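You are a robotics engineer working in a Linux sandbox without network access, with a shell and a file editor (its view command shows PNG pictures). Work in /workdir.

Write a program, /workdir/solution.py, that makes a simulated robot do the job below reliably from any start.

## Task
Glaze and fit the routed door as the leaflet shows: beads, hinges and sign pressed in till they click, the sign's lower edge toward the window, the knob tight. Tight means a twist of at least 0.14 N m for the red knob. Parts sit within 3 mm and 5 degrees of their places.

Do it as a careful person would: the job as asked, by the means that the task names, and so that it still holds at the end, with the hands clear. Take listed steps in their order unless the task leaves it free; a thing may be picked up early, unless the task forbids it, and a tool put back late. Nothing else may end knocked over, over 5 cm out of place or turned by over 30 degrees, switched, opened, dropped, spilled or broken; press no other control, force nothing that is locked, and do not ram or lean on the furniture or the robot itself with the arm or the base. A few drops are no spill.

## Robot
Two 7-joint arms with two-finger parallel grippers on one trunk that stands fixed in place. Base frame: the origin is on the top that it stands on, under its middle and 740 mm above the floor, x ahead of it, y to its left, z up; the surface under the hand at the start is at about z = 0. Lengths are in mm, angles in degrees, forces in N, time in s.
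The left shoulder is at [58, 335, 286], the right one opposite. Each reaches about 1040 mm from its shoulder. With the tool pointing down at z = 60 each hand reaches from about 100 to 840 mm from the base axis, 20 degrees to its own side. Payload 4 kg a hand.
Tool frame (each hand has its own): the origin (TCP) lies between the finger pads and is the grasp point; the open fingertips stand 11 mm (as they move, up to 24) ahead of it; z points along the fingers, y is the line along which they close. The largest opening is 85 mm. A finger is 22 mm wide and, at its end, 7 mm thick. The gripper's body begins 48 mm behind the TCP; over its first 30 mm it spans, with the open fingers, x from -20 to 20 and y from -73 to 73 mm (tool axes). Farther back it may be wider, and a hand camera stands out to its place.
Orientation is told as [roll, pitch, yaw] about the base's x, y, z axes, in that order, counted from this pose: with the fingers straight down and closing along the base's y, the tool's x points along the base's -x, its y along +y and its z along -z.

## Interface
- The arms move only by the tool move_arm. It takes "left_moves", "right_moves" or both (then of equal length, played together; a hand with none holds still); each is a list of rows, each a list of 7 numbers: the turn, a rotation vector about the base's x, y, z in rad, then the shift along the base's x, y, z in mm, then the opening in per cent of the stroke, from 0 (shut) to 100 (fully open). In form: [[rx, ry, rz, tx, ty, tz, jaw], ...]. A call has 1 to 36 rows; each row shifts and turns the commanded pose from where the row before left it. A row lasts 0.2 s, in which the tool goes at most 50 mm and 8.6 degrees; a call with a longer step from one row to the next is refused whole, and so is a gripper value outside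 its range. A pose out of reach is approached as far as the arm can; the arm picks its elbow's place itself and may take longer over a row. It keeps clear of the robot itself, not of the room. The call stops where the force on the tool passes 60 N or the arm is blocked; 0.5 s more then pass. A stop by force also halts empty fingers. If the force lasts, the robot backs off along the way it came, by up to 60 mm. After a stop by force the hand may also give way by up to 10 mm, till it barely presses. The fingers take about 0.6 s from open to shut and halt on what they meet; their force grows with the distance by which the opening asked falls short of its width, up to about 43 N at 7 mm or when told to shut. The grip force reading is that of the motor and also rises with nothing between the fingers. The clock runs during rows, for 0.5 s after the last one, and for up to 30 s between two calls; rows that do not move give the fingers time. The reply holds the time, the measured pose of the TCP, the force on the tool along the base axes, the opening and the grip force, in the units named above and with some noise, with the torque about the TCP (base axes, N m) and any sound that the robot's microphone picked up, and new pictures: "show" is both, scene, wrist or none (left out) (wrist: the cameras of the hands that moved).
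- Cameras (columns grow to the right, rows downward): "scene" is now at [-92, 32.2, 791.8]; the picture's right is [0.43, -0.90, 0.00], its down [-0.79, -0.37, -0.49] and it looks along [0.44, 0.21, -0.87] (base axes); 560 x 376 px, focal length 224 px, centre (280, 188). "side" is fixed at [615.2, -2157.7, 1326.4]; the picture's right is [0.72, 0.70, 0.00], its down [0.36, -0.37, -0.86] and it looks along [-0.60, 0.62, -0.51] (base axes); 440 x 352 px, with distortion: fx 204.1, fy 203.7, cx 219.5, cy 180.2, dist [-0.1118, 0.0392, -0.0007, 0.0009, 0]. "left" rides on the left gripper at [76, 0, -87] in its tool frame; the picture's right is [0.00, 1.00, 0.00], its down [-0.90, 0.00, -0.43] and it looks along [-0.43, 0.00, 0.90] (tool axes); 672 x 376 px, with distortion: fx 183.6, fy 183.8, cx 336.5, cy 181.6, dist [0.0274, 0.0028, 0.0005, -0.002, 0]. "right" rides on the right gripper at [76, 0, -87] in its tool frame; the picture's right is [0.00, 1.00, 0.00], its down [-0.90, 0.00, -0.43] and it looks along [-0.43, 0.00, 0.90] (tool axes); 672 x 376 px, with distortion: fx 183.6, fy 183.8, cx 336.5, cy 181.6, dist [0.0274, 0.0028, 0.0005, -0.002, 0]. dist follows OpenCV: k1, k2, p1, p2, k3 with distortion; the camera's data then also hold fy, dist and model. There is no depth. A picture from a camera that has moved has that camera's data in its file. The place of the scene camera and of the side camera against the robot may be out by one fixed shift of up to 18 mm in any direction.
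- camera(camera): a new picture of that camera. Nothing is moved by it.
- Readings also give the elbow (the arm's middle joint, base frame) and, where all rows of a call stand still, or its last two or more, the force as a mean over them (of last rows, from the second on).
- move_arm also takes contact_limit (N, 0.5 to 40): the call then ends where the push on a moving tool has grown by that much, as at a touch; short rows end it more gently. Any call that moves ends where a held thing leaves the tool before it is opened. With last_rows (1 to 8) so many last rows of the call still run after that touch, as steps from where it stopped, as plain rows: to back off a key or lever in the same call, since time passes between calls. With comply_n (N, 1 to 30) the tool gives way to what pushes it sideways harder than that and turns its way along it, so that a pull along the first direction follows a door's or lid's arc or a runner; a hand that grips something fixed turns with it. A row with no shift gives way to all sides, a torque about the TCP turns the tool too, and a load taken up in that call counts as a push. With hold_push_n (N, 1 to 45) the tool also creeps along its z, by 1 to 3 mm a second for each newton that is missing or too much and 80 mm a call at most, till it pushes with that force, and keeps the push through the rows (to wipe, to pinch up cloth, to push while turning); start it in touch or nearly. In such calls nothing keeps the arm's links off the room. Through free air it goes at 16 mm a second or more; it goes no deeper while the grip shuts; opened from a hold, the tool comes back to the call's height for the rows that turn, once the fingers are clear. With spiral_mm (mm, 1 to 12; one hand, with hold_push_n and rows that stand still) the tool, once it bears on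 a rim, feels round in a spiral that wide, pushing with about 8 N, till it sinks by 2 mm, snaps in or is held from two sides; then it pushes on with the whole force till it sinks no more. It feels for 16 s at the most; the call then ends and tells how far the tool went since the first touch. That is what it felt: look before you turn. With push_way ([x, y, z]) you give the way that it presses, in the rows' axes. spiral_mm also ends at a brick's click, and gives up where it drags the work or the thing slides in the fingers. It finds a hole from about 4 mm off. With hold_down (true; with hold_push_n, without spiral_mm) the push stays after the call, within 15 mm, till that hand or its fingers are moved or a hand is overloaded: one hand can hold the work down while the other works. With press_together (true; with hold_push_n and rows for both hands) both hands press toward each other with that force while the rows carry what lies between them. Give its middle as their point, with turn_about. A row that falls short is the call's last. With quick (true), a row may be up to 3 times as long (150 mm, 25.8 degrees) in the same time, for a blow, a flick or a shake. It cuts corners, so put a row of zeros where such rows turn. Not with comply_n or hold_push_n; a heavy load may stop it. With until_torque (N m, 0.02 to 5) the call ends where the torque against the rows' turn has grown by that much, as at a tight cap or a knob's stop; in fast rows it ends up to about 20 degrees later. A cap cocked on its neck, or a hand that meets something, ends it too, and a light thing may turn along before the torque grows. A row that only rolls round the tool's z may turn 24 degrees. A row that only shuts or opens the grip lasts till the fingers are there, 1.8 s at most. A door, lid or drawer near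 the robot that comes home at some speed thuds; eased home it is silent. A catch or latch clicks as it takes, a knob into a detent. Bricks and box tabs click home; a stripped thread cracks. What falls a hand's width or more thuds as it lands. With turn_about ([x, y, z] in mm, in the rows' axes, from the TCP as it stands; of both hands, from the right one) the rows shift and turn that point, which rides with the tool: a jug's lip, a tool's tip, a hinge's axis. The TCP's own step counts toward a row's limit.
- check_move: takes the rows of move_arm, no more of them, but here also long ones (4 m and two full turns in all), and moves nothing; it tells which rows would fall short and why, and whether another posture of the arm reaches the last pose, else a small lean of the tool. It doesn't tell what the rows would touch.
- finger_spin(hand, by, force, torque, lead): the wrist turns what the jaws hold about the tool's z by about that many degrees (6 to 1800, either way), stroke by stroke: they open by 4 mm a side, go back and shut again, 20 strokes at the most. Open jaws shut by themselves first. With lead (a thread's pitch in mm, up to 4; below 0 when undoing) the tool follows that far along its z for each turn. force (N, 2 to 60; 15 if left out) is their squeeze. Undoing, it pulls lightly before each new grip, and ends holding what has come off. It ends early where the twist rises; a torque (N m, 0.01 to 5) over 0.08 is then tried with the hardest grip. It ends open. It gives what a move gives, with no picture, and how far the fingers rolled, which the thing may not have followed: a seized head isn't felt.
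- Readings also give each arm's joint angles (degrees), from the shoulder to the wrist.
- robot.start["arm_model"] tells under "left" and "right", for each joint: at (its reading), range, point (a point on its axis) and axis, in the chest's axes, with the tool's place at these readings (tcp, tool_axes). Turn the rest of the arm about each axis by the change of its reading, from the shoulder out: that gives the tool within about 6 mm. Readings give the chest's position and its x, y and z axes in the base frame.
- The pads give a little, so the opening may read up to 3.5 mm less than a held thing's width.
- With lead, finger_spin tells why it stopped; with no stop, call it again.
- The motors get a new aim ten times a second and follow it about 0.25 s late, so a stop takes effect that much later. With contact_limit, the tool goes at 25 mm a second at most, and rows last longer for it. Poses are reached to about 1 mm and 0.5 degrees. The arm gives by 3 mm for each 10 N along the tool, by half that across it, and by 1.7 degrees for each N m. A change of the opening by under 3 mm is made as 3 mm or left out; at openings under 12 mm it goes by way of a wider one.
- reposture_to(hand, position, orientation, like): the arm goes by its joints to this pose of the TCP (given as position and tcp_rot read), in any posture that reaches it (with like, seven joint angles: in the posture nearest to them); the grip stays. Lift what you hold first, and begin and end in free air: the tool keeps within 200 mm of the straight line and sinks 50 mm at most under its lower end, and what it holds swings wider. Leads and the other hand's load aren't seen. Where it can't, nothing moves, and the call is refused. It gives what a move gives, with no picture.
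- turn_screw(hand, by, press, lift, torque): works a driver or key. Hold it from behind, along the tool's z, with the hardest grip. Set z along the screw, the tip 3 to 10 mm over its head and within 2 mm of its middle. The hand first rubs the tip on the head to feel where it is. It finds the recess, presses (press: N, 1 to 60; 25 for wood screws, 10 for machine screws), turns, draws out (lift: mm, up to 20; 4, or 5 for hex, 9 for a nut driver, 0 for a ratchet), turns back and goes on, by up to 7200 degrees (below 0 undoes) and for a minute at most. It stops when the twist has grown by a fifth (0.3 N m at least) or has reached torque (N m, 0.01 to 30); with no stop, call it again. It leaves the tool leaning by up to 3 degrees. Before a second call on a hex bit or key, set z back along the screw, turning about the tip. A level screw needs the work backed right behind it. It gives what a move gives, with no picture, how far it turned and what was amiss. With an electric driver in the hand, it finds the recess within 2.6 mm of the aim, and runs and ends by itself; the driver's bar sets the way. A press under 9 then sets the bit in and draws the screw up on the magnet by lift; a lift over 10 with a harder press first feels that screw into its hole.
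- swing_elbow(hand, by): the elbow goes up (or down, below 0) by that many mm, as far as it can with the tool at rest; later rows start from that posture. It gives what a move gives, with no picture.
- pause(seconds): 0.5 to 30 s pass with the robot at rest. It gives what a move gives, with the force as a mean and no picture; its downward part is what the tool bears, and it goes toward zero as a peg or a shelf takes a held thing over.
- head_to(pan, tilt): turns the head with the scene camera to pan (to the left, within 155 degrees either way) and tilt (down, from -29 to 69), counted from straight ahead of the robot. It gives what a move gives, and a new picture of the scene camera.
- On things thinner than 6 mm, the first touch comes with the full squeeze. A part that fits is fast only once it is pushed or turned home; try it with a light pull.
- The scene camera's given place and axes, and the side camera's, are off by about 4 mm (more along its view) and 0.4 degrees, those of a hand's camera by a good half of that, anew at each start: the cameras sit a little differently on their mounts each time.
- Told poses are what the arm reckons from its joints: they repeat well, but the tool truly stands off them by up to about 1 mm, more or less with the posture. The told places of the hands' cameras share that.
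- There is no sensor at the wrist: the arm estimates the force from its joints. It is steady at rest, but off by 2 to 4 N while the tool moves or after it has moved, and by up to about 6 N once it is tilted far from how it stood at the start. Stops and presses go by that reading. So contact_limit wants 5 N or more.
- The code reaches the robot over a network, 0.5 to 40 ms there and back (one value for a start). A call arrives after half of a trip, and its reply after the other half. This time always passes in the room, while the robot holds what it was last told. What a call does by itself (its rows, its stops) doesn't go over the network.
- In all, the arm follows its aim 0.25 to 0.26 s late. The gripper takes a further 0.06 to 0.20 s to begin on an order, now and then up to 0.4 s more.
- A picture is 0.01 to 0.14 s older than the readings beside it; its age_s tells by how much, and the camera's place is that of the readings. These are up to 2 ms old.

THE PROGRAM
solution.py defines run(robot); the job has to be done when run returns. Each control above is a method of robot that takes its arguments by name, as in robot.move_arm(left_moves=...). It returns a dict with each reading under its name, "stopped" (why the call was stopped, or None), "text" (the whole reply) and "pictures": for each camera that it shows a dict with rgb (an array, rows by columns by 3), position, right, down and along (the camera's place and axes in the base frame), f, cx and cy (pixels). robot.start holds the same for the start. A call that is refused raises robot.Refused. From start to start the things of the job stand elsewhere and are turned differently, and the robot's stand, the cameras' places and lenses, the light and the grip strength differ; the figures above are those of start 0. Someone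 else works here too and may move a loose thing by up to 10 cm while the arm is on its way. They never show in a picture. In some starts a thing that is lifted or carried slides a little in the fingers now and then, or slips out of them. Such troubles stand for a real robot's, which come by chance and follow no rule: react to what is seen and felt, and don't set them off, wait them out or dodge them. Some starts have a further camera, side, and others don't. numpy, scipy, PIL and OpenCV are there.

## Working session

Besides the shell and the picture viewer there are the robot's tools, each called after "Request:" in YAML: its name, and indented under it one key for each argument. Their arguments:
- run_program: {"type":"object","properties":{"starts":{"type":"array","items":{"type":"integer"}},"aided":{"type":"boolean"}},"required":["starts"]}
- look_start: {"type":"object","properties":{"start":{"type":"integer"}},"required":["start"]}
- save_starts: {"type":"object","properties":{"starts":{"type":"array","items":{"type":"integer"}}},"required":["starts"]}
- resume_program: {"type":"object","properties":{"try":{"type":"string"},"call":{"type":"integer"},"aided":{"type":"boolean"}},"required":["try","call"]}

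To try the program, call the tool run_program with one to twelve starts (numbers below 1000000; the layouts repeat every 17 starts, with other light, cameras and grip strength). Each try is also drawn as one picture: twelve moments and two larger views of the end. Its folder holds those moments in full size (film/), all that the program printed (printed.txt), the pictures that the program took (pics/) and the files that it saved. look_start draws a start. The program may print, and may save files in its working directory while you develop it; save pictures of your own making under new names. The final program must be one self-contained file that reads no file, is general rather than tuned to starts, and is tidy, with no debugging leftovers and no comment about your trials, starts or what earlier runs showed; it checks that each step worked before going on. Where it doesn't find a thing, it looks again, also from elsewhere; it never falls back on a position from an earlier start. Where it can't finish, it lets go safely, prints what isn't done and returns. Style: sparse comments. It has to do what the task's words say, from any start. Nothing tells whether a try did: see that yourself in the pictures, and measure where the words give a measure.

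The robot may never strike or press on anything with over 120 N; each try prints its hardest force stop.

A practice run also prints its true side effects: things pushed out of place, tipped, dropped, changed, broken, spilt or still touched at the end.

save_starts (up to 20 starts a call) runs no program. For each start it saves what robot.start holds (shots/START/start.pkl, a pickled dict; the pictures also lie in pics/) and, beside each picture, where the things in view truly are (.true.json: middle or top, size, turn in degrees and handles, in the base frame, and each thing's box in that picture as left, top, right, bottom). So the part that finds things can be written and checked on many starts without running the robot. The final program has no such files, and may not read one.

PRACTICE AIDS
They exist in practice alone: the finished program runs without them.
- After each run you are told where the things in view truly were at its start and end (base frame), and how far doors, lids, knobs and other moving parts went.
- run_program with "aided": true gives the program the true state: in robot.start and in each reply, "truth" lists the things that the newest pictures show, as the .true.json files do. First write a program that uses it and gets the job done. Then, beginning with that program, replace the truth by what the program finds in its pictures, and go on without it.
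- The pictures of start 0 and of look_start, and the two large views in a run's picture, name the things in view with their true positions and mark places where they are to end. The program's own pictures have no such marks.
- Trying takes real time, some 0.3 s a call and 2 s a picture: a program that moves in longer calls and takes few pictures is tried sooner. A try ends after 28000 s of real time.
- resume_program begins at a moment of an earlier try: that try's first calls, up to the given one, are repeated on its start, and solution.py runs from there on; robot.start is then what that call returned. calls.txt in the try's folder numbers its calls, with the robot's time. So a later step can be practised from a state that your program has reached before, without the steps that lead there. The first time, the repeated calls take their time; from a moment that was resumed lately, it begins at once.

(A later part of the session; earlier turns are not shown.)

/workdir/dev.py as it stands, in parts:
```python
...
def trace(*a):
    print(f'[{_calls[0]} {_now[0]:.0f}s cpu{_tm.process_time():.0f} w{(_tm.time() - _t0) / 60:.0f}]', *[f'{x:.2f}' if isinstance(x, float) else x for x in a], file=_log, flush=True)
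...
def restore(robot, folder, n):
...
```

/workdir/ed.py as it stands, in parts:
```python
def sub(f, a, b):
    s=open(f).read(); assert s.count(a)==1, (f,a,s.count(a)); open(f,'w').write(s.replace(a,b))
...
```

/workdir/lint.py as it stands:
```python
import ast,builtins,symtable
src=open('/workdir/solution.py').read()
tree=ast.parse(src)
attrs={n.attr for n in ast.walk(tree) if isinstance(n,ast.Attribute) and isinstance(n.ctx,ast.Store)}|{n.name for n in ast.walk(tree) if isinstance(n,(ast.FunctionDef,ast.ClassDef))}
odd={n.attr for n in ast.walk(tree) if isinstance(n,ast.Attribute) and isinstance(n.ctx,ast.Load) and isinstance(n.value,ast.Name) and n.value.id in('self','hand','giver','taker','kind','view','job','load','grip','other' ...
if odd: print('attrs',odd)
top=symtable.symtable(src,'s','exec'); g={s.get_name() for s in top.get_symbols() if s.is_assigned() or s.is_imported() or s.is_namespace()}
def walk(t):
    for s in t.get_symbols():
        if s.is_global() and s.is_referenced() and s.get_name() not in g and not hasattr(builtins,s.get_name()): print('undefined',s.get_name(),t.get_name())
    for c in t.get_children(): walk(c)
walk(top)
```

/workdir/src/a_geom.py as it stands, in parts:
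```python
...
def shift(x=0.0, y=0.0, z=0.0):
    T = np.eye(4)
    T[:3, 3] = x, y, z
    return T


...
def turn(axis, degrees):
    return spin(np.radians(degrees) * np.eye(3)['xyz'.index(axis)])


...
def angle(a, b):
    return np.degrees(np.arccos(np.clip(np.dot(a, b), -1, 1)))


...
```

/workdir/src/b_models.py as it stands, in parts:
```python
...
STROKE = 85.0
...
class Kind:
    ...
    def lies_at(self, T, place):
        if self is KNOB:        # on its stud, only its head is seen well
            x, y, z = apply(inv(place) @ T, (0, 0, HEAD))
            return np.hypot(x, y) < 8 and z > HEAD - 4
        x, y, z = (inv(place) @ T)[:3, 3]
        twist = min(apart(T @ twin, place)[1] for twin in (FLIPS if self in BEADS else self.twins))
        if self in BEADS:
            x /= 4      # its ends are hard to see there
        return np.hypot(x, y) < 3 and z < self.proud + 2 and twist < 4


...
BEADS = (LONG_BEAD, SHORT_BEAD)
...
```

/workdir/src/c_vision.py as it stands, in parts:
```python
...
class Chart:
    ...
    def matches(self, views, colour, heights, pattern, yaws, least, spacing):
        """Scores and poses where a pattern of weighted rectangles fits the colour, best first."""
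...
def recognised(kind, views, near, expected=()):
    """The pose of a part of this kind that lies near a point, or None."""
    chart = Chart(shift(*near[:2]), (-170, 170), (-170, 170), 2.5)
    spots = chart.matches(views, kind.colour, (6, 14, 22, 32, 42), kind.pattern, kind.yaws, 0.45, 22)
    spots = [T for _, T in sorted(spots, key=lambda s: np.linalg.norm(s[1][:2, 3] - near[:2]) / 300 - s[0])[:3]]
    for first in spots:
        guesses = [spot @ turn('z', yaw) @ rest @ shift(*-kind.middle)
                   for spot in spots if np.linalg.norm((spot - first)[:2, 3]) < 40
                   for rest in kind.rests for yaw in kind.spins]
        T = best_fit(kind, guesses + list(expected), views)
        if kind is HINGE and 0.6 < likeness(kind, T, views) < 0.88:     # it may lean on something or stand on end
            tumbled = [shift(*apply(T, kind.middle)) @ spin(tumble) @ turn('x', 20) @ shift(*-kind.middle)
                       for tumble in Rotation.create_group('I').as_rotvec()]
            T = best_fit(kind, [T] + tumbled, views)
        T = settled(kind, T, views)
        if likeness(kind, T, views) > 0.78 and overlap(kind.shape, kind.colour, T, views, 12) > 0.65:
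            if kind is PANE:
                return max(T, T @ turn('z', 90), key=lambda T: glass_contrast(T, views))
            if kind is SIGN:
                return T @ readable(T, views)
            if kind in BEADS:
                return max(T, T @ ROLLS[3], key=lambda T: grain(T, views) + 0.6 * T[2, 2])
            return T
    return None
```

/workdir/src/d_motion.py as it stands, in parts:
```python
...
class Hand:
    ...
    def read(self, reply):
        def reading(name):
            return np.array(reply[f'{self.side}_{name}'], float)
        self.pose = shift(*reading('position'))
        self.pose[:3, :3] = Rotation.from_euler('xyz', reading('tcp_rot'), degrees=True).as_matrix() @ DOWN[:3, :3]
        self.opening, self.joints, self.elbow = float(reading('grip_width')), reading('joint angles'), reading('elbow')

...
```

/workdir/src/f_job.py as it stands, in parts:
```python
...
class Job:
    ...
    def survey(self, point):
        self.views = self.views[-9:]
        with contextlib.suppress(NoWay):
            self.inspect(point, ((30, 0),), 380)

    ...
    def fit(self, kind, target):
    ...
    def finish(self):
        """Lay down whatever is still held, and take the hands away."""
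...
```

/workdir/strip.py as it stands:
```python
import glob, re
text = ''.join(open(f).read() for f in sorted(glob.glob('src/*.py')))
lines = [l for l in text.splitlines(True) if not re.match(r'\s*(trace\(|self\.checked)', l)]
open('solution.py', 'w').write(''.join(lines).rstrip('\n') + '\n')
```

```bash
cd /workdir && cat src/e_room.py; cat src/d_motion.py
```

```text
# ---------------------------------------------------------------- the room

def find_door(views):
    pattern = [(-100, 100, -150, 150, 1.4), (-46, 46, -83, 83, -0.8), (-128, -108, -110, 110, -0.15),
               (108, 128, -110, 110, -0.15), (-60, 60, 158, 178, -0.15), (-60, 60, -178, -158, -0.15)]
    chart = Chart(np.eye(4), (-200, 950), (-950, 950), 5)
    for _, T in chart.matches(views, 'pale', [FACE], pattern, range(0, 180, 4), 0.4, 150):
        options = [fitted(door_edges, shift(z=-FACE) @ T @ turn('z', flip), views,
                          firmness((10, 10, 0.05), (0.01, 0.01, 5)), (6, 4, 3, 2)) for flip in (0, 180)]
        door, misfit = max(options, key=lambda option: hole_contrast(views, option[0]))
        if misfit < 1.2 and hole_contrast(views, door) > 0.08:
            return door
    return None


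def hole_contrast(views, door):
    """How much darker the face is where the hinges' holes should be."""
    spots = np.array(HOLES)[:, None] + np.vstack([lathe((2, 0), sides=4), lathe((11, 0), sides=4)])
    contrasts = [0.0]
    for view in views:
        uv = view.pixels(apply(door, spots))
        light = sample(view.rgb, uv).mean(-1)[view.sees(uv).all(1)]
        contrasts += list(1 - light[:, :4].min(1) / np.maximum(np.median(light[:, 4:], axis=1), 1))
    return np.median(contrasts)


def page_edges(view, T, reach):
    return outline_edges(view, PAGE, 'white', T, reach)


class Relief:
    """How high things may stand on the bench, judged by their outlines in the views."""

    LEVELS = (3, 9, 16, 24, 34, 46, 60, 76, 95)

    def __init__(self, chart, fresh, views, known):
        self.chart, self.tops = chart, np.zeros(chart.grid.shape[:2], np.float32)
        standing = np.ones(self.tops.shape, bool)
        for shape, T in known:
            footprint = ConvexHull(apply(inv(chart.frame) @ T, shape.corners)[:, :2]).equations
            standing &= (chart.grid[..., :2] @ footprint[:, :2].T + footprint[:, 2]).max(-1) > 4
        for low, high in zip(self.LEVELS, self.LEVELS[1:]):
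            standing &= chart.evidence(fresh if low < 30 else views, 'thing', low)[0] > 0.97
            self.tops[standing] = high
        self.tops = cv2.dilate(self.tops, np.ones((3, 3), np.uint8))
        cells = cv2.distanceTransform((self.tops < 60).astype(np.uint8), cv2.DIST_L2, 3)
        self.halo = 30 - chart.cell * cells.clip(0, 30 / chart.cell)

    def risk(self, points):
        """The cost of reaching into those things, or near the tall ones."""
        cells = (apply(inv(self.chart.frame), points) - self.chart.grid[0, 0])[:, 1::-1] / self.chart.cell
        depth = np.clip((sample(self.tops, cells, cv2.INTER_NEAREST) - points[:, 2]).max(), 0, 15)
        return 2 * depth + (sample(self.halo, cells) * (points[:, 2] < 105)).max() ** 2 / 80


class Room:
    """The door with its fitted parts, and what else the hands have to keep clear of."""

    def __init__(self, door, views, shoulders):
        self.door, self.parts = door, []
        self.chart = Chart(door, (-450, 560), (-1150, 900), 5)
        feet = [lathe((46, 0), (46, 340)) + (x, y, 0) for x, y, _ in shoulders]
        self.robot = Shape(MAST + feet, step=100)
        self.leaflets = self.find_leaflets(views)
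        self.walls = self.find_walls(views)
        self.relief = None

    def find_leaflets(self, views):
        pattern = [(3, 30, -210, 210, 1), (-30, -3, -210, 210, -1), (3, 25, 225, 265, -0.2), (3, 25, -265, -225, -0.2)]
        leaflets = []
        for view in views:      # in bright light the door looks white too
            view.masks['white'][grown(view.drawn(DOOR, self.door), 4)] = 0
        spots = self.chart.matches(views, 'white', [0], pattern, range(-39, 40, 3), 0.4, 350)
        for _, T in sorted(spots, key=lambda spot: spot[1][:3, 3] @ self.door[:3, 0]):
            face = apply(T, [(x, y, 2 * x) for x in range(10, 100, 10) for y in range(-190, 200, 20)])
            if sum(view.shows('white', uv := view.pixels(face))[view.sees(uv)].sum() for view in views) > 50:
                T = fitted(page_edges, T, views, firmness((15, 15, 0.05), (0.01, 0.01, 4)), (14, 8, 4))[0]
                leaflets.append(T)
                for view in views:
                    view.hide(LEAFLET, T, 6)
        return leaflets

    def find_walls(self, views):
        """Outward normals and distances of the walls that stand square to the door."""
        wall, seen = self.chart.evidence(views, 'wall', 0)
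        places = self.chart.grid[..., :2]
        seen &= places[..., 0] > -100
        walls = []
        for axis, sign in ((0, 1), (1, 1), (1, -1)):
            way = sign * np.take(places[..., axis], 0, 1 - axis)[::sign]
            count = seen.sum(1 - axis)[::sign]
            share = (wall * seen).sum(1 - axis)[::sign] / np.maximum(count, 1)
            solid = np.convolve((share > 0.6) & (count > 8), np.ones(14))[13:] == 14
            for distance in way[solid & (way > 200)][:1]:
                normal = sign * self.door[:3, axis]
                walls.append((normal, distance - 8 + normal @ self.door[:3, 3]))
                seen &= sign * places[..., axis] < distance
        return walls

    def holds(self, T):
        """Whether a thing lies on this job's stretch of the bench."""
        return all(low < at < high for (low, high), at in zip(WORK_AREA, (inv(self.door) @ T)[:2, 3]))

    def known(self):
        return [(DOOR, self.door)] + [(LEAFLET, T) for T in self.leaflets]

    def risk(self, solids, relief=None):
        """The cost of being near the furniture or in things on the bench; inf for a touch."""
        cloud = np.vstack([apply(T, shape.cloud) for shape, T in solids])
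        sills = np.where(cloud[:, 2] > 280, 65, 0)
        gap = min([self.robot.distance(cloud).min()]
                  + [LEAFLET.distance(apply(inv(T), cloud)).min() + 6 for T in self.leaflets]
                  + [(distance - cloud @ normal - sills).min() for normal, distance in self.walls])
        relief = relief or self.relief
        return np.inf if gap < 8 else max(0, 30 - gap) ** 2 / 60 + (relief.risk(cloud) if relief else 0)

    def squeeze(self, opening, T):
        """The cost of the gripper's being near the bench, the door or the fitted parts; inf for a touch."""
        hand = gripper(opening)
        gap = min([apply(T, hand.corners)[:, 2].min(), hand.gap(DOOR, inv(T) @ self.door)]
                  + [hand.gap(kind.body, inv(T) @ self.door @ place) + 0.5 for kind, place in self.parts
                     if np.linalg.norm(apply(self.door, place[:3, 3]) - T[:3, 3]) < 170])
        return np.inf if gap < 0.5 else 3 * max(0, 1.9 - gap)


# ---------------------------------------------------------------- moving

class Trouble(Exception):
    """A step did not go as planned."""


class NoWay(Trouble):
    """A move was found impossible before it began."""


class Slipped(Trouble):
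    """A held part is gone."""

    def __init__(self, hand):
        super().__init__(f'the {hand.load.kind.name} slipped out of the {hand.side} hand')
        self.place = hand.pose @ hand.load.pose


def tool_pose(position, yaw, approach=(0, 0, -1)):
    return shift(*position) @ leaning(-np.asarray(approach, float)) @ turn('z', yaw) @ DOWN


def yaw_of(T):
    return heading((inv(leaning(-T[:3, 2])) @ T @ DOWN)[:2, 0])


def raised(T, height):
    return shift(z=height) @ T


def backed(T, distance):
    return T @ shift(z=-distance)


def lean(T):
    return angle(T[:3, 2], (0, 0, -1))


def spread(arm, slack=60.0, length=280.0):
    """The way from shoulder to wrist, lengthened level till the arm isn't cramped."""
    radius = np.sqrt(max(length ** 2 - arm[2] ** 2, (FOREARM + slack) ** 2 - (UPPER_ARM - arm[2]) ** 2, 130 ** 2))
    return np.r_[arm[:2] * max(1, radius / max(np.hypot(*arm[:2]), 1)), arm[2]]


Load = collections.namedtuple('Load', 'kind grip pose sure', defaults=(True,))


class Hand:
    def __init__(self, robot, side):
        self.robot, self.side, self.other = robot, side, None
        start = robot.start
        point = np.array(start['arm_model'][side]['point'][:2], float)
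        self.shoulder = np.r_[point[0, :2], point[1, 2]] + start['chest position']
        self.mount, self.gains = np.eye(4), None
        self.jaw, self.load, self.stopped = 100.0, None, ''
        self.clicked = self.parked = False
        self.snags = []
        self.read(start)
        self.aim = self.pose

    def read(self, reply):
        def reading(name):
            return np.array(reply[f'{self.side}_{name}'], float)
        self.pose = shift(*reading('position'))
        self.pose[:3, :3] = Rotation.from_euler('xyz', reading('tcp_rot'), degrees=True).as_matrix() @ DOWN[:3, :3]
        self.opening, self.joints, self.elbow = float(reading('grip_width')), reading('joint angles'), reading('elbow')

    def note(self, reply, rows=None):
        self.read(reply)
        self.other.read(reply)
        self.stopped = reply.get('stopped') or ''
        self.clicked |= any(sound in str(reply.get('heard')) for sound in ('snap', 'click'))
        self.track(rows)
        for hand in (self, self.other):
            if hand.load and (hand.opening < hand.load.grip.width - 6 or hand is self and 'left the' in self.stopped):
                slip, hand.load = Slipped(hand), None
                raise slip
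        return reply

    def track(self, rows):
        """Keep up with the commanded pose, round which the measured one scatters."""
        if rows is None:
            self.aim = self.pose
        elif (steps := np.array(rows)[:, :6]).any():
            for step in steps:
                self.aim = placed(spin(step[:3]) @ self.aim, self.aim[:3, 3] + step[3:])
            if self.stopped:
                way = unit(steps[-1, 3:])
                self.aim = shift(*way * (way @ (self.pose - self.aim)[:3, 3])) @ self.aim
            off, twist = apart(self.aim, self.pose)
            self.aim = nudged(self.aim, (0.3 if off < 2 and twist < 1 else 1) * offset_of(inv(self.aim) @ self.pose))

    def call(self, rows, **options):
        reply = self.robot.move_arm(**{f'{self.side}_moves': rows}, **options)
        return self.note(reply, None if 'hold_push_n' in options else rows)

    def rows(self, poses, mm=45.0, degrees=8.0):
        rows = []
        for A, B in zip([self.aim] + poses, poses):
            step = np.r_[rotvec(B @ inv(A)), B[:3, 3] - A[:3, 3]]
            n = int(max(np.linalg.norm(step[3:]) / mm, np.degrees(np.linalg.norm(step[:3])) / degrees)) + 1
            rows += [[*map(float, step / n), self.jaw]] * n
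        return rows

    def still(self, count):
        return [[0.0] * 6 + [self.jaw]] * count

    def swivel(self):
        """How far the elbow has swung aside from its highest place."""
        along, out = unit(self.arm(self.pose)), self.elbow - self.shoulder
        aside = unit(np.cross(along, (0, 0, 1)))
        return abs(heading((out @ np.cross(aside, along), out @ aside)))

    def go_on(self, goal):
        if self.stopped:
            self.snags.append(goal)
            raise Trouble(f'the {self.side} hand was stopped: {self.stopped}')

    def follow(self, poses):
        for _ in range(2):
            rows = self.rows(poses) + self.still(1)
            for i in range(0, len(rows), 36):
                self.call(rows[i:i + 36])
                self.go_on(poses[-1])
            off, twist = apart(self.pose, poses[-1])
            if off < 4 and twist < 2:
                return
            if off > 15 or twist > 6:
                break
            poses = poses[-1:]
        self.snags.append(poses[-1])
        raise Trouble(f'the {self.side} hand fell short by {off:.0f} mm and {twist:.0f} degrees')

    def hop(self, T):
        """Go by the joints, into the arm's usual posture."""
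        orientation = Rotation.from_matrix((T @ DOWN)[:3, :3]).as_euler('xyz', degrees=True)
        try:
            self.note(self.robot.reposture_to(hand=self.side, position=T[:3, 3].tolist(),
                                              orientation=orientation.tolist(), like=self.posture(T).tolist()))
        except self.robot.Refused:
            trace('   hop refused', self.side, T[:3, 3], self.joints.round(), self.posture(T).round())
            raise NoWay(f'the {self.side} arm found no way') from None
        self.go_on(T)
        self.aim = T

    def needs_hops(self, poses):
        """By rows alone, a leaning wrist would flip over and an arm in an odd posture would stay in it."""
        odd = self.joints[1] < -10 or np.abs(self.joints - self.posture(self.pose)).max() > 120
        return odd or max(map(lean, poses + [self.pose])) > 20

    def journey(self, poses):
        """Go a long way through free air, and keep the elbow up."""
        if self.needs_hops(poses):
            self.follow(poses[:1])
            for T in poses[-2:0:-4][::-1]:
                self.hop(T)
            return self.follow(poses[-1:])
        for stretch in np.array_split(poses, len(poses) // 9 + 1):
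            self.follow(list(stretch))
            if self.swivel() > 15:
                trace('   swivel', self.side, self.swivel(), self.joints.round())
                self.note(self.robot.swing_elbow(hand=self.side, by=300), self.still(1))

    def feel(self, *poses, step=3.0, force=6):
        """Go gently through the poses; tells whether something was touched."""
        rows = self.rows(list(poses), step, 1.0)
        for i in range(0, len(rows), 36):
            self.call(rows[i:i + 36], contact_limit=force)
            if self.stopped:
                return True
        return False

    def press(self, *forces):
        """Push down, ever harder; tells whether something clicked."""
        for force in forces:
            if not self.clicked:
                self.call(self.rows([raised(self.aim, -force)], 1.5), contact_limit=force)
        return self.clicked

    def grope(self):
        """Feel round for the hole under the load."""
        self.call(self.still(3), hold_push_n=10, spiral_mm=3, push_way=[0, 0, -1])

    def screw(self, start, stride):
        """Go in to this pose and turn the knob there, stroke by stroke, till it twice withstands the twist."""
        if self.feel(start) and apart(self.pose, start)[0] > 3:
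            raise Trouble('a finger met something beside the knob')
        stops = 0
        for _ in range(3600 // stride):
            self.note(self.robot.finger_spin(hand=self.side, by=stride, force=15, torque=0.22, lead=PITCH))
            trace('spin', stride, self.stopped, offset_deg(inv(start) @ self.pose), self.joints.round(), lean(start))
            stops = stops + 1 if 'torque asked' in self.stopped else 0
            if stops == 2:
                return
            if self.stopped and not stops:
                raise (NoWay if 'no room' in self.stopped else Trouble)(f'the knob was not turned: {self.stopped}')
            self.call(self.rows(self.sweep(self.pose, start)) + self.still(1))
            self.go_on(start)
            if apart(self.pose, start)[1] > 5:
                raise NoWay(f'the {self.side} wrist has no room')
        raise Trouble('the knob did not come tight')

    def prepare(self, opening):
        """Set the opening for the moves to come."""
        self.jaw = float(np.clip(100 * opening / STROKE, 0, 100))

    def open_to(self, opening):
        self.prepare(opening)
        self.call(self.still(3))

    def release(self, margin=8):
        width, self.load = self.load.grip.width, None
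        self.open_to(width + margin)

    def back_off(self, distance=45):
        self.follow([backed(self.aim, distance)])

    def solids(self, T):
        held = [(self.load.kind.body, T @ self.load.pose)] if self.load else []
        return [(gripper(self.load.grip.width if self.load else round(self.jaw * STROKE / 100)), T)] + held

    def above(self, T, level):
        """The pose, raised till nothing of the hand or its load is under the level."""
        return raised(T, max(0, level - min(apply(S, shape.corners)[:, 2].min() for shape, S in self.solids(T))))

    def picture(self):
        reply = self.call(self.still(1), show='wrist')
        return View(self, reply['pictures'][self.side], self.pose, self.opening)

    def arm(self, T):
        """From the shoulder to the wrist."""
        return T[:3, 3] - WRIST * T[:3, 2] - self.shoulder

    def slack(self, T):
        """How far the wrist is from where the upper arm would have to lean backward."""
        return np.linalg.norm(self.arm(T) - (0, 0, UPPER_ARM)) - FOREARM

    def behind(self, T):
        return abs(heading(self.arm(T))) > 135

    def posture(self, T):
        """The joint angles that reach a pose with the elbow at its highest."""
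        arm, side = self.arm(T), np.sign(self.shoulder[1])
        bend = np.arccos(np.clip((arm @ arm - UPPER_ARM ** 2 - FOREARM ** 2) / (2 * UPPER_ARM * FOREARM), -1, 1))
        pitch = angle(unit(arm), (0, 0, 1)) - heading((UPPER_ARM + FOREARM * np.cos(bend), FOREARM * np.sin(bend)))
        wrist = (turn('z', heading(arm)) @ turn('y', pitch + np.degrees(bend))).T @ T
        return np.array([-side * heading(arm), pitch, 0, np.degrees(bend), side * heading(wrist[:2, 2]),
                         angle(wrist[:3, 2], (0, 0, 1)), side * heading((wrist[2, 0], -wrist[2, 1]))])

    def links(self, T):
        """Points along the arm, from the shoulder to the tool."""
        arm = self.arm(T)
        elbow = UPPER_ARM * (turn('z', heading(arm)) @ turn('y', self.posture(T)[1]))[:3, 2]
        joints = self.shoulder + np.array([(0, 0, 0), elbow, arm, T[:3, 3] - self.shoulder])
        return np.linspace(joints[:-1], joints[1:], 12).reshape(-1, 3)

    def winding(self, T):
        """The wrist's turn against the arm's plane; its stops lie near 0 and 360."""
        return (heading(self.arm(T)) - yaw_of(T)) % 360

    def strain(self, T):
        """Zero for an easy pose, inf for one out of reach."""
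        arm = self.arm(T)
        length, slack, twist = np.linalg.norm(arm), self.slack(T), abs(self.winding(T) - 180)
        if not 252 < length < 724 or twist > 168 or slack < 15 or np.hypot(*arm[:2]) < 130 or self.behind(T):
            return np.inf
        roll, bend, turned = np.abs(self.posture(T)[4:])
        if roll > 160 or bend > 112 or turned > 168:
            return np.inf
        excess = np.array([(290 - length) / 25, (length - 670) / 35, (60 - slack) / 20, (max(twist, turned) - 125) / 25,
                           (18 - bend) / 8, (5 - bend * np.cos(np.radians(roll))) / 8])
        return (excess.clip(0) ** 2).sum() + sum(
            15 * np.exp(-(np.linalg.norm((snag - T)[:3, 3]) / 45) ** 2) * (snag[:3, 1] @ T[:3, 1]) ** 4
            for snag in self.snags)

    def swing(self, A, B):
        """Poses from A to B along which every joint turns evenly."""
        first, last, side = self.posture(A), self.posture(B), np.sign(self.shoulder[1])
        return [shift(*self.shoulder) @ turn('z', -side * q[0]) @ turn('y', q[1]) @ shift(z=UPPER_ARM)
                @ turn('y', q[3]) @ shift(z=FOREARM) @ turn('z', side * q[4]) @ turn('y', q[5])
                @ turn('z', side * q[6] + 180) @ shift(z=WRIST)
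                for q in np.linspace(first, last, int(np.abs((last - first) / (5, 5, 5, 6, 10, 8, 12)).max()) + 2)[1:]]

    def sweep(self, A, B, bow=(0, 0, 0)):
        """Poses from A to B, bowed aside, that keep clear of the shoulder and of the wrist's stops."""
        winding = self.wound()
        n = int(max(np.linalg.norm(B[:3, 3] - A[:3, 3]) / 42, abs(self.winding(B) - winding) / 7,
                    apart(A, B)[1] / 7)) + 1
        slack = min(60, self.slack(A), self.slack(B))
        length = min(280, np.linalg.norm(self.arm(A)), np.linalg.norm(self.arm(B)))
        poses = []
        for t in np.arange(1, n) / n:
            approach = unit(A[:3, 2] * (1 - t) + B[:3, 2] * t)
            arm = spread(self.arm(A) * (1 - t) + self.arm(B) * t + np.sin(np.pi * t) * np.asarray(bow), slack, length)
            yaw = heading(arm) - winding * (1 - t) - self.winding(B) * t
            poses.append(tool_pose(self.shoulder + arm + WRIST * approach, yaw, approach))
        return poses + [B]

    def wound(self):
        """The present winding, which may lie a little past 0 or 360."""
        roll, bend, turned = self.joints[4:]
        by_joint = 180 + np.sign(self.shoulder[1]) * (turned + roll * np.cos(np.radians(bend)))
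        return by_joint + (self.winding(self.pose) - by_joint + 180) % 360 - 180

    def unwind(self):
        if excess := self.wound() - np.clip(self.wound(), 10, 350):
            self.follow([self.aim @ turn('z', -excess - 10 * np.sign(excess))])

    def can_follow(self, poses):
        poses = poses[:-1][::len(poses) // 34 + 1] + poses[-1:]
        try:
            reply = self.robot.check_move(**{f'{self.side}_moves': self.rows(poses, 4000, 360)})
        except self.robot.Refused:
            return False
        self.checked = reply['text']
        return 'every row is in reach' in reply['text'] or 'at its end' in reply['text'] and self.needs_hops(poses)
```

```bash
cd /workdir && cat mk.sh; cat ed.py; echo ----; cat b1.py; echo ----; cat body_drop.py; echo ---; cat body.py; ls -t runs | head -30; sed -n '245,256p' runs/055_start189/calls.txt | cut -c1-150; grep -n "" runs/055_start180/calls.txt | sed -n '468,480p' | cut -c1-150
```

```text
#!/bin/bash
# mk.sh [extra files]: build solution.py
cat src/*.py "$@" > solution.py && python3 -m py_compile solution.py
python3 lint.py
def sub(f, a, b):
    s=open(f).read(); assert s.count(a)==1, (f,a,s.count(a)); open(f,'w').write(s.replace(a,b))
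def cut(f, a, b, new):
    s=open(f).read(); i=s.index(a); j=s.index(b,i); open(f,'w').write(s[:i]+new+s[j:])
A,B,C,D,E,F=[f'src/{n}.py' for n in 'a_geom b_models c_vision d_motion e_room f_job'.split()]
----
def run(robot):
    job, todo = restore(robot, '037_start75', 0)
    left, right = job.hands
    for h in job.hands:
        h.read(robot.start); h.aim = h.pose
        trace(h.side, h.pose[:3, 3], 'approach', h.pose[:3, 2], 'wrist', h.arm(h.pose) + h.shoulder, 'elbow', h.elbow, h.joints, h.posture(h.pose))
    right.jaw = 0.0
    def probe():
        for name, T in (('up30', raised(right.aim, 30)), ('up5', raised(right.aim, 5)), ('up120', raised(right.aim, 120)), ('back', backed(right.aim, 45)), ('x', shift(20, 0, 30) @ right.aim), ('-y', shift(0, -20, 30) @ right.aim)):
            trace('  ', name, robot.check_move(right_moves=right.rows([T], 4000, 360))['text'][:160])
    probe()
    seen = set()
    for cost, T in berths(job.room, left):
        key = tuple((T[:3, 3] / 20).round())
        if key not in seen: seen.add(key); trace('berth', T[:3, 3].round(), round(cost, 1), round(crowding(T, right, right.pose[:3, 3]), 1), left.posture(T).round())
    for way in (75, 90, 105):
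        place = left.shoulder + spread(turn('z', way)[:3, 0] + (0, 0, 300 + WRIST - left.shoulder[2]))
        T = tool_pose((*place[:2], 300), way - left.winding(left.pose))
        trace('way', way, T[:3, 3], job.room.risk(left.solids(T)))
        if job.room.risk(left.solids(T)) < np.inf and left.can_follow(left.sweep(left.pose, T)):
            left.follow(left.sweep(left.pose, T)); trace('left', left.pose[:3, 3], left.elbow, left.joints); probe()
----
_due = [0]; _rng = [None]
_journey = Hand.journey
def _journey2(self, poses):
    if not (self.load and _due[0]): return _journey(self, poses)
    _due[0] -= 1
    k = 1 if self.needs_hops(poses) or len(poses) < 4 else int(_rng[0].integers(1, len(poses) - 2))
    _journey(self, poses[:k]) if k > 1 else self.follow(poses[:1])
    slip = Slipped(self); load, self.load = self.load, None
    self.prepare(load.grip.width + 10)
    self.call((self.still(2) + self.rows(poses[k:k + 1]) if not self.needs_hops(poses) and k < len(poses) - 1 else []) + self.still(3))
    self.follow([raised(self.aim, 30)]); self.open_to(0)
    trace('DROPPED', load.kind.name, slip.place[:3, 3], k, len(poses))
    raise slip
Hand.journey = _journey2
def run(robot):
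    _start[0] = robot.start
    job = Job(robot); job.begin()
    _rng[0] = np.random.default_rng(int(abs(job.room.door[0, 3]) * 1000))
    todo = [(kind, target) for kind, targets in STEPS for target in targets]
    for n in WHICH:
        _due[0] = int(n in DROPS)
        try: job.fit(*todo[n])
        except Trouble as t:
            print('FAILED', todo[n][0].name, t); _due[0] = 0; job.finish()
    trace('END')
---
WHICH = (0, 1, 2, 3, 5)
DROPS = (1, 2, 3, 5)
055_start180
055_start185
055_start175
055_start170
055_start184
055_start182
055_start174
055_start188
055_start189
055_start186
055_start173
055_start177
054_start156
054_start162
054_start153
054_start157
054_start155
054_start158
054_start168
054_start159
054_start166
054_start164
054_start161
054_start171
053_start154
053_start138
053_start145
053_start152
053_start150
053_start139
245 349.2 s move_arm
246 351.9 s move_arm
247 353.0 s move_arm
248 353.8 s check_move
249 355.5 s move_arm
250 357.2 s move_arm
251 358.3 s swing_elbow
252 359.0 s move_arm
253 359.1 s check_move
254 361.2 s move_arm
255 361.9 s move_arm
256 362.0 s check_move
468:468 669.6 s move_arm
469:469 671.1 s move_arm
470:470 671.2 s check_move
471:471 673.7 s move_arm
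472:472 675.6 s move_arm
473:473 676.5 s move_arm
474:474 678.1 s move_arm
475:475 678.9 s check_move
476:476 681.0 s move_arm
477:477 683.1 s move_arm
478:478 684.3 s swing_elbow
479:479 686.2 s move_arm
480:480 687.3 s swing_elbow
```

```bash
cd /workdir && python3 - <<'E'
from ed import *
sub(B,"""        if self in BEADS:
            x /= 4      # its ends are hard to see there
""","""        if self in BEADS:       # its ends and its roll are hard to see there
            x, twist = x / 4, max(twist / 4, min(angle(way * T[:3, 0], place[:3, 0]) for way in (1, -1)))
""")
sub(C,"""    spots = chart.matches(views, kind.colour, (6, 14, 22, 32, 42), kind.pattern, kind.yaws, 0.45, 22)
""","""    least = 0.25 if expected else 0.45      # one that has fallen may be partly hidden
    spots = chart.matches(views, kind.colour, (6, 14, 22, 32, 42), kind.pattern, kind.yaws, least, 22)
""")
E
grep -n "def least" -A3 src/*.py
cat > body.py <<'E'
def run(robot):
    import os
    which = {247: ('055_start189', 2), 474: ('055_start180', 5)}
    folder, n = which[247 if robot.start['time_s'] < 500 else 474]
    job, todo = restore(robot, folder, n)
    for h in job.hands:
        h.read(robot.start); h.aim = h.pose; h.jaw = 0.0 if h.opening < 5 else 100 * h.opening / STROKE; h.parked = False
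    job.views = []
    kind, target = todo[0]
    lead = job.room.door @ target if n == 2 else shift(326.65, 212.84, 64) @ turn('z', 120)
    job.survey(lead[:3, 3])
    _locate = job.locate; first = [lead]
    def locate(kind):
        if first: job.lead = first.pop()
        return _locate(kind)
    job.locate = locate
    try: job.fit(kind, target)
    except Trouble as t: print('FAILED', t)
    job.finish(); trace('END')
E
./mk.sh dev.py body.py
```

```text
src/a_geom.py:95:def least(options):
src/a_geom.py-96-    return next(options, (np.inf,))[0]
src/a_geom.py-97-
src/a_geom.py-98-
```

```bash
cd /workdir && python3 - <<'E'
from ed import *
sub(C,"    least = 0.25 if expected else 0.45      # one","    score = 0.25 if expected else 0.45      # one")
sub(C,"kind.pattern, kind.yaws, least, 22)","kind.pattern, kind.yaws, score, 22)")
E
./mk.sh dev.py body.py
```

```text
(no output)
```

Request:
resume_program:
  try: "055_start189"
  call: 247

```text
start 189: the program ran to its end; ended at 548 s after 121 calls; force stops 0; side effects: none; picture: runs/056_start189/film.png
truly, at the start (base frame, mm): window pane middle [300.0, 463.0, 22.0], turned 3.0 degrees; long glazing bead middle [395.0, 0.0, 9.0], turned -4.0 degrees; long glazing bead middle [390.0, -36.0, 9.0], turned 0.0 degrees; short glazing bead middle [214.0, -143.0, 6.0], turned -158.0 degrees; short glazing bead middle [460.0, -171.0, 6.0], turned 106.0 degrees; first aid sign middle [359.0, -150.0, 6.0], turned 168.0 degrees; knock-in hinge middle [349.0, 628.0, 20.0], turned -128.0 degrees; knock-in hinge middle [436.0, 465.0, 13.0], turned 81.0 degrees; red knob middle [100.0, -82.0, 16.0], turned 156.0 degrees; hinge block middle [386.0, 584.0, 8.0], turned -86.0 degrees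; pane rest middle [300.0, 463.0, 7.0], turned 3.0 degrees; routed door frame middle [350.0, 210.0, 21.0], turned -90.0 degrees; leaflet middle [630.0, 178.0, 133.0], turned -91.0 degrees; end board middle [360.0, -266.0, 46.0], turned -90.0 degrees; end board middle [360.0, -310.0, 46.0], turned -90.0 degrees
truly, at the end (base frame, mm): window pane middle [349.0, 209.0, 21.0], turned 90.0 degrees; long glazing bead middle [297.0, 209.0, 25.0], turned -90.0 degrees; long glazing bead middle [401.0, 209.0, 25.0], turned -90.0 degrees; short glazing bead middle [214.0, -143.0, 6.0], turned -158.0 degrees; short glazing bead middle [460.0, -171.0, 6.0], turned 106.0 degrees; first aid sign middle [359.0, -150.0, 6.0], turned 168.0 degrees; knock-in hinge middle [349.0, 628.0, 20.0], turned -128.0 degrees; knock-in hinge middle [436.0, 465.0, 13.0], turned 81.0 degrees; red knob middle [100.0, -82.0, 16.0], turned 156.0 degrees; guard rail middle [245.0, -680.0, 6.0], turned 0.0 degrees; guard rail middle [200.0, -585.0, 6.0], turned 0.0 degrees; plain side middle [360.0, -486.0, 41.0], turned 180.0 degrees; guard rail middle [200.0, -775.0, 6.0], turned 0.0 degrees; hinge block middle [386.0, 584.0, 8.0], turned -86.0 degrees; hinge side middle [360.0, -435.0, 47.0], turned 180.0 degrees; pane rest middle [300.0, 463.0, 7.0], turned 3.0 degrees
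```

Request:
resume_program:
  try: "055_start180"
  call: 474

```text
start 180: the program crashed; ended at 678 s after 0 calls; force stops 0; side effects: none; picture: runs/057_start180/film.png
truly, at the start (base frame, mm): window pane middle [343.0, 481.0, 22.0], turned -2.0 degrees; long glazing bead middle [286.0, 29.0, 6.0], turned -176.0 degrees; long glazing bead middle [177.0, 287.0, 6.0], turned 80.0 degrees; short glazing bead middle [475.0, -188.0, 6.0], turned 82.0 degrees; short glazing bead middle [421.0, -64.0, 6.0], turned -41.0 degrees; first aid sign middle [275.0, -65.0, 6.0], turned -150.0 degrees; knock-in hinge middle [339.0, 594.0, 13.0], turned 11.0 degrees; knock-in hinge middle [536.0, 638.0, 19.0], turned 94.0 degrees; routed door frame middle [350.0, 210.0, 21.0], turned -90.0 degrees; pane rest middle [343.0, 481.0, 7.0], turned -2.0 degrees; leaflet middle [616.0, 256.0, 133.0], turned -86.0 degrees; hinge block middle [455.0, 635.0, 8.0], turned -79.0 degrees; end board middle [360.0, -266.0, 46.0], turned -90.0 degrees; end board middle [360.0, -310.0, 46.0], turned -90.0 degrees
truly, at the end (base frame, mm): window pane middle [351.0, 212.0, 21.0], turned 90.0 degrees; long glazing bead middle [403.0, 211.0, 25.0], turned -90.0 degrees; long glazing bead middle [299.0, 211.0, 25.0], turned -90.0 degrees; short glazing bead middle [351.0, 300.0, 25.0], turned 90.0 degrees; short glazing bead middle [421.0, -64.0, 6.0], turned -41.0 degrees; first aid sign middle [329.0, 210.0, 44.0], turned -180.0 degrees; knock-in hinge middle [339.0, 594.0, 13.0], turned 11.0 degrees; knock-in hinge middle [536.0, 638.0, 19.0], turned 94.0 degrees; routed door frame middle [351.0, 211.0, 21.0], turned -90.0 degrees; pane rest middle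 [343.0, 481.0, 7.0], turned -2.0 degrees; leaflet middle [616.0, 256.0, 133.0], turned -86.0 degrees; guard rail middle [245.0, -680.0, 6.0], turned 0.0 degrees; guard rail middle [200.0, -585.0, 6.0], turned 0.0 degrees; plain side middle [360.0, -486.0, 41.0], turned 180.0 degrees; guard rail middle [200.0, -775.0, 6.0], turned 0.0 degrees; hinge side middle [360.0, -435.0, 47.0], turned 180.0 degrees
Traceback (most recent call last):
  File "solution.py", line 2002, in run
    job, todo = restore(robot, folder, n)
                ~~~~~~~^^^^^^^^^^^^^^^^^^
  File "solution.py", line 1982, in restore
    s = _pk.load(open(f'/workdir/runs/{folder}/state{n}.pkl', 'rb')); _start[0] = robot.start = {**s['start'], **robot.start}
                 ~~~~^^^^^^^^^^^^^^^^^^^^^^^^^^^^^^^^^^^^^^^^^^^^^^
FileNotFoundError: [Errno 2] No such file or directory: '/workdir/runs/055_start180/state5.pkl'
```

```bash
cd /workdir; grep -vE "swivel|joints" runs/056_start189/trace.txt | cut -c1-170; sed -i "s/474: ('055_start180', 5)/474: ('055_start180', 4)/; s/    kind, target = todo\[0\]/    kind, target = todo[n == 4]; job.kind = kind/" body.py && ./mk.sh dev.py body.py
```

```text
[9 373s cpu4 w5] STEP 2 long bead
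[24 395s cpu6 w6] found long bead [296.64 207.97  24.3 ] [-123.05  123.08   -8.86] like 0.87 [502, 503, 504] 1.60
[30 403s cpu6 w6] touch -0.70
[32 408s cpu6 w6] secure long bead -0.70 False
[33 410s cpu16 w6] pick left cost 84.67 lean 0.00 at -36.00 fits False 25
[36 421s cpu16 w6] pregrasp 505 [-0.22  1.12  0.05  0.01  0.16  0.05] like 0.82 0.91
[39 426s cpu16 w6] shut 10.90 off [0.06 0.35 0.25]
[40 428s cpu16 w6] handover [370. -70.  95.] at 36.00 pitch 90.00
[54 448s cpu17 w6] swung 506 [ 1.03  0.88 -0.53 -0.   -0.08  0.54] like [np.float64(0.96), np.float64(0.87)]
[56 450s cpu17 w6] pregrasp 508 [ 0.27  0.05 -0.26 -0.    0.03  0.08] like 0.97 0.96
[59 455s cpu17 w6] shut 16.80 off [ 0.63 -0.19 -0.6 ]
[61 458s cpu17 w7] handover [370.  70.  95.] at -16.00 pitch 0.00
[84 492s cpu17 w7] swung 509 [-0.26  0.07 -0.84 -0.03 -0.61  0.16] like [np.float64(0.93), np.float64(0.97)]
[86 494s cpu17 w7] pregrasp 511 [-0.95  0.    1.04 -0.    0.08 -0.  ] like 0.93 0.94
[89 499s cpu17 w7] shut 10.90 off [ 0.42 -0.26 -0.55]
[108 528s cpu17 w7] in hand 512 [ 0.   -0.01 -1.18] like 0.97 0.96
[108 528s cpu17 w7] legibility False
[108 528s cpu17 w7] door [-1.42 -0.15  0.  ] 0.04
[110 530s cpu17 w8]   in 1 [-0.15  0.26  0.14 -0.1  -0.2  -0.02] 
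[111 533s cpu17 w8]   wall 0.53 stopped in row 8 (left hand): the force 
[113 535s cpu17 w8]   down [0.55 1.27 0.85] stopped in row 4 (left hand): the force 
[115 538s cpu17 w8]   side [ 0.45 -0.43  2.45] 
[116 540s cpu17 w8]    >> heard: snap
[116 540s cpu17 w8]   end [ 0.35  0.1  -1.35  0.6   0.    0.12]
[121 548s cpu18 w8] END
```

Request:
resume_program:
  try: "055_start180"
  call: 474

```text
start 180: the program ran to its end; ended at 969 s after 194 calls; force stops 0; side effects: none; picture: runs/058_start180/film.png
truly, at the start (base frame, mm): window pane middle [343.0, 481.0, 22.0], turned -2.0 degrees; long glazing bead middle [286.0, 29.0, 6.0], turned -176.0 degrees; long glazing bead middle [177.0, 287.0, 6.0], turned 80.0 degrees; short glazing bead middle [475.0, -188.0, 6.0], turned 82.0 degrees; short glazing bead middle [421.0, -64.0, 6.0], turned -41.0 degrees; first aid sign middle [275.0, -65.0, 6.0], turned -150.0 degrees; knock-in hinge middle [339.0, 594.0, 13.0], turned 11.0 degrees; knock-in hinge middle [536.0, 638.0, 19.0], turned 94.0 degrees; routed door frame middle [350.0, 210.0, 21.0], turned -90.0 degrees; pane rest middle [343.0, 481.0, 7.0], turned -2.0 degrees; leaflet middle [616.0, 256.0, 133.0], turned -86.0 degrees; hinge block middle [455.0, 635.0, 8.0], turned -79.0 degrees; end board middle [360.0, -266.0, 46.0], turned -90.0 degrees; end board middle [360.0, -310.0, 46.0], turned -90.0 degrees
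truly, at the end (base frame, mm): window pane middle [350.0, 211.0, 21.0], turned 90.0 degrees; long glazing bead middle [403.0, 211.0, 25.0], turned -90.0 degrees; long glazing bead middle [298.0, 211.0, 25.0], turned -90.0 degrees; short glazing bead middle [351.0, 300.0, 25.0], turned 90.0 degrees; first aid sign middle [351.0, 334.0, 27.0], turned -90.0 degrees; knock-in hinge middle [339.0, 594.0, 13.0], turned 11.0 degrees; guard rail middle [245.0, -680.0, 6.0], turned 0.0 degrees; guard rail middle [200.0, -585.0, 6.0], turned 0.0 degrees; plain side middle [360.0, -486.0, 41.0], turned 180.0 degrees; guard rail middle [200.0, -775.0, 6.0], turned 0.0 degrees; hinge side middle [360.0, -435.0, 47.0], turned 180.0 degrees; pane rest middle [343.0, 481.0, 7.0], turned -2.0 degrees; hinge block middle [455.0, 635.0, 8.0], turned -79.0 degrees; grooved shelf middle [360.0, -398.0, 42.0], turned -90.0 degrees; grooved shelf middle [360.0, -354.0, 42.0], turned -90.0 degrees; board stand middle [360.0, -376.0, 15.0], turned -90.0 degrees
```

```bash
cd /workdir && grep -vE "swivel|joints" runs/058_start180/trace.txt | grep -E "found|TROUBLE|pick|heard|set down" | cut -c1-150; python3 strip.py && python3 lint.py; awk 'length>120' solution.py; wc solution.py; grep -nE "trace|pickle|open\(|print\(|checked" solution.py; cp solution.py old/final_059.py; cp -r src old/src_059
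```

```text
[33 733s cpu7 w1] found sign [328.69 211.04  43.81] [ 43.45 103.4  102.35] like 0.93 [505, 506, 507] 
[33 733s cpu12 w1] pick left cost 20.82 lean 2.83 at 36.00 fits False 26
[80 807s cpu12 w2] TROUBLE the sign was the wrong way round
[148 904s cpu14 w3] TROUBLE the sign was the wrong way round
[148 904s cpu14 w3] set down (0, 0) 12.00
[175 943s cpu15 w4] found sign [350.28  85.31  29.8 ] [-0.    0.    0.12] like 0.97 [520, 521, 522] 
[175 943s cpu16 w4] pick left cost 1.73 lean 0.00 at 0.00 fits True 40
[189 963s cpu16 w4]    >> heard: snap
 1898 11494 93345 solution.py
1896:        print(f'Stopped: {trouble}. Not done: {", ".join(kind.name for kind, _ in todo)}.')
```

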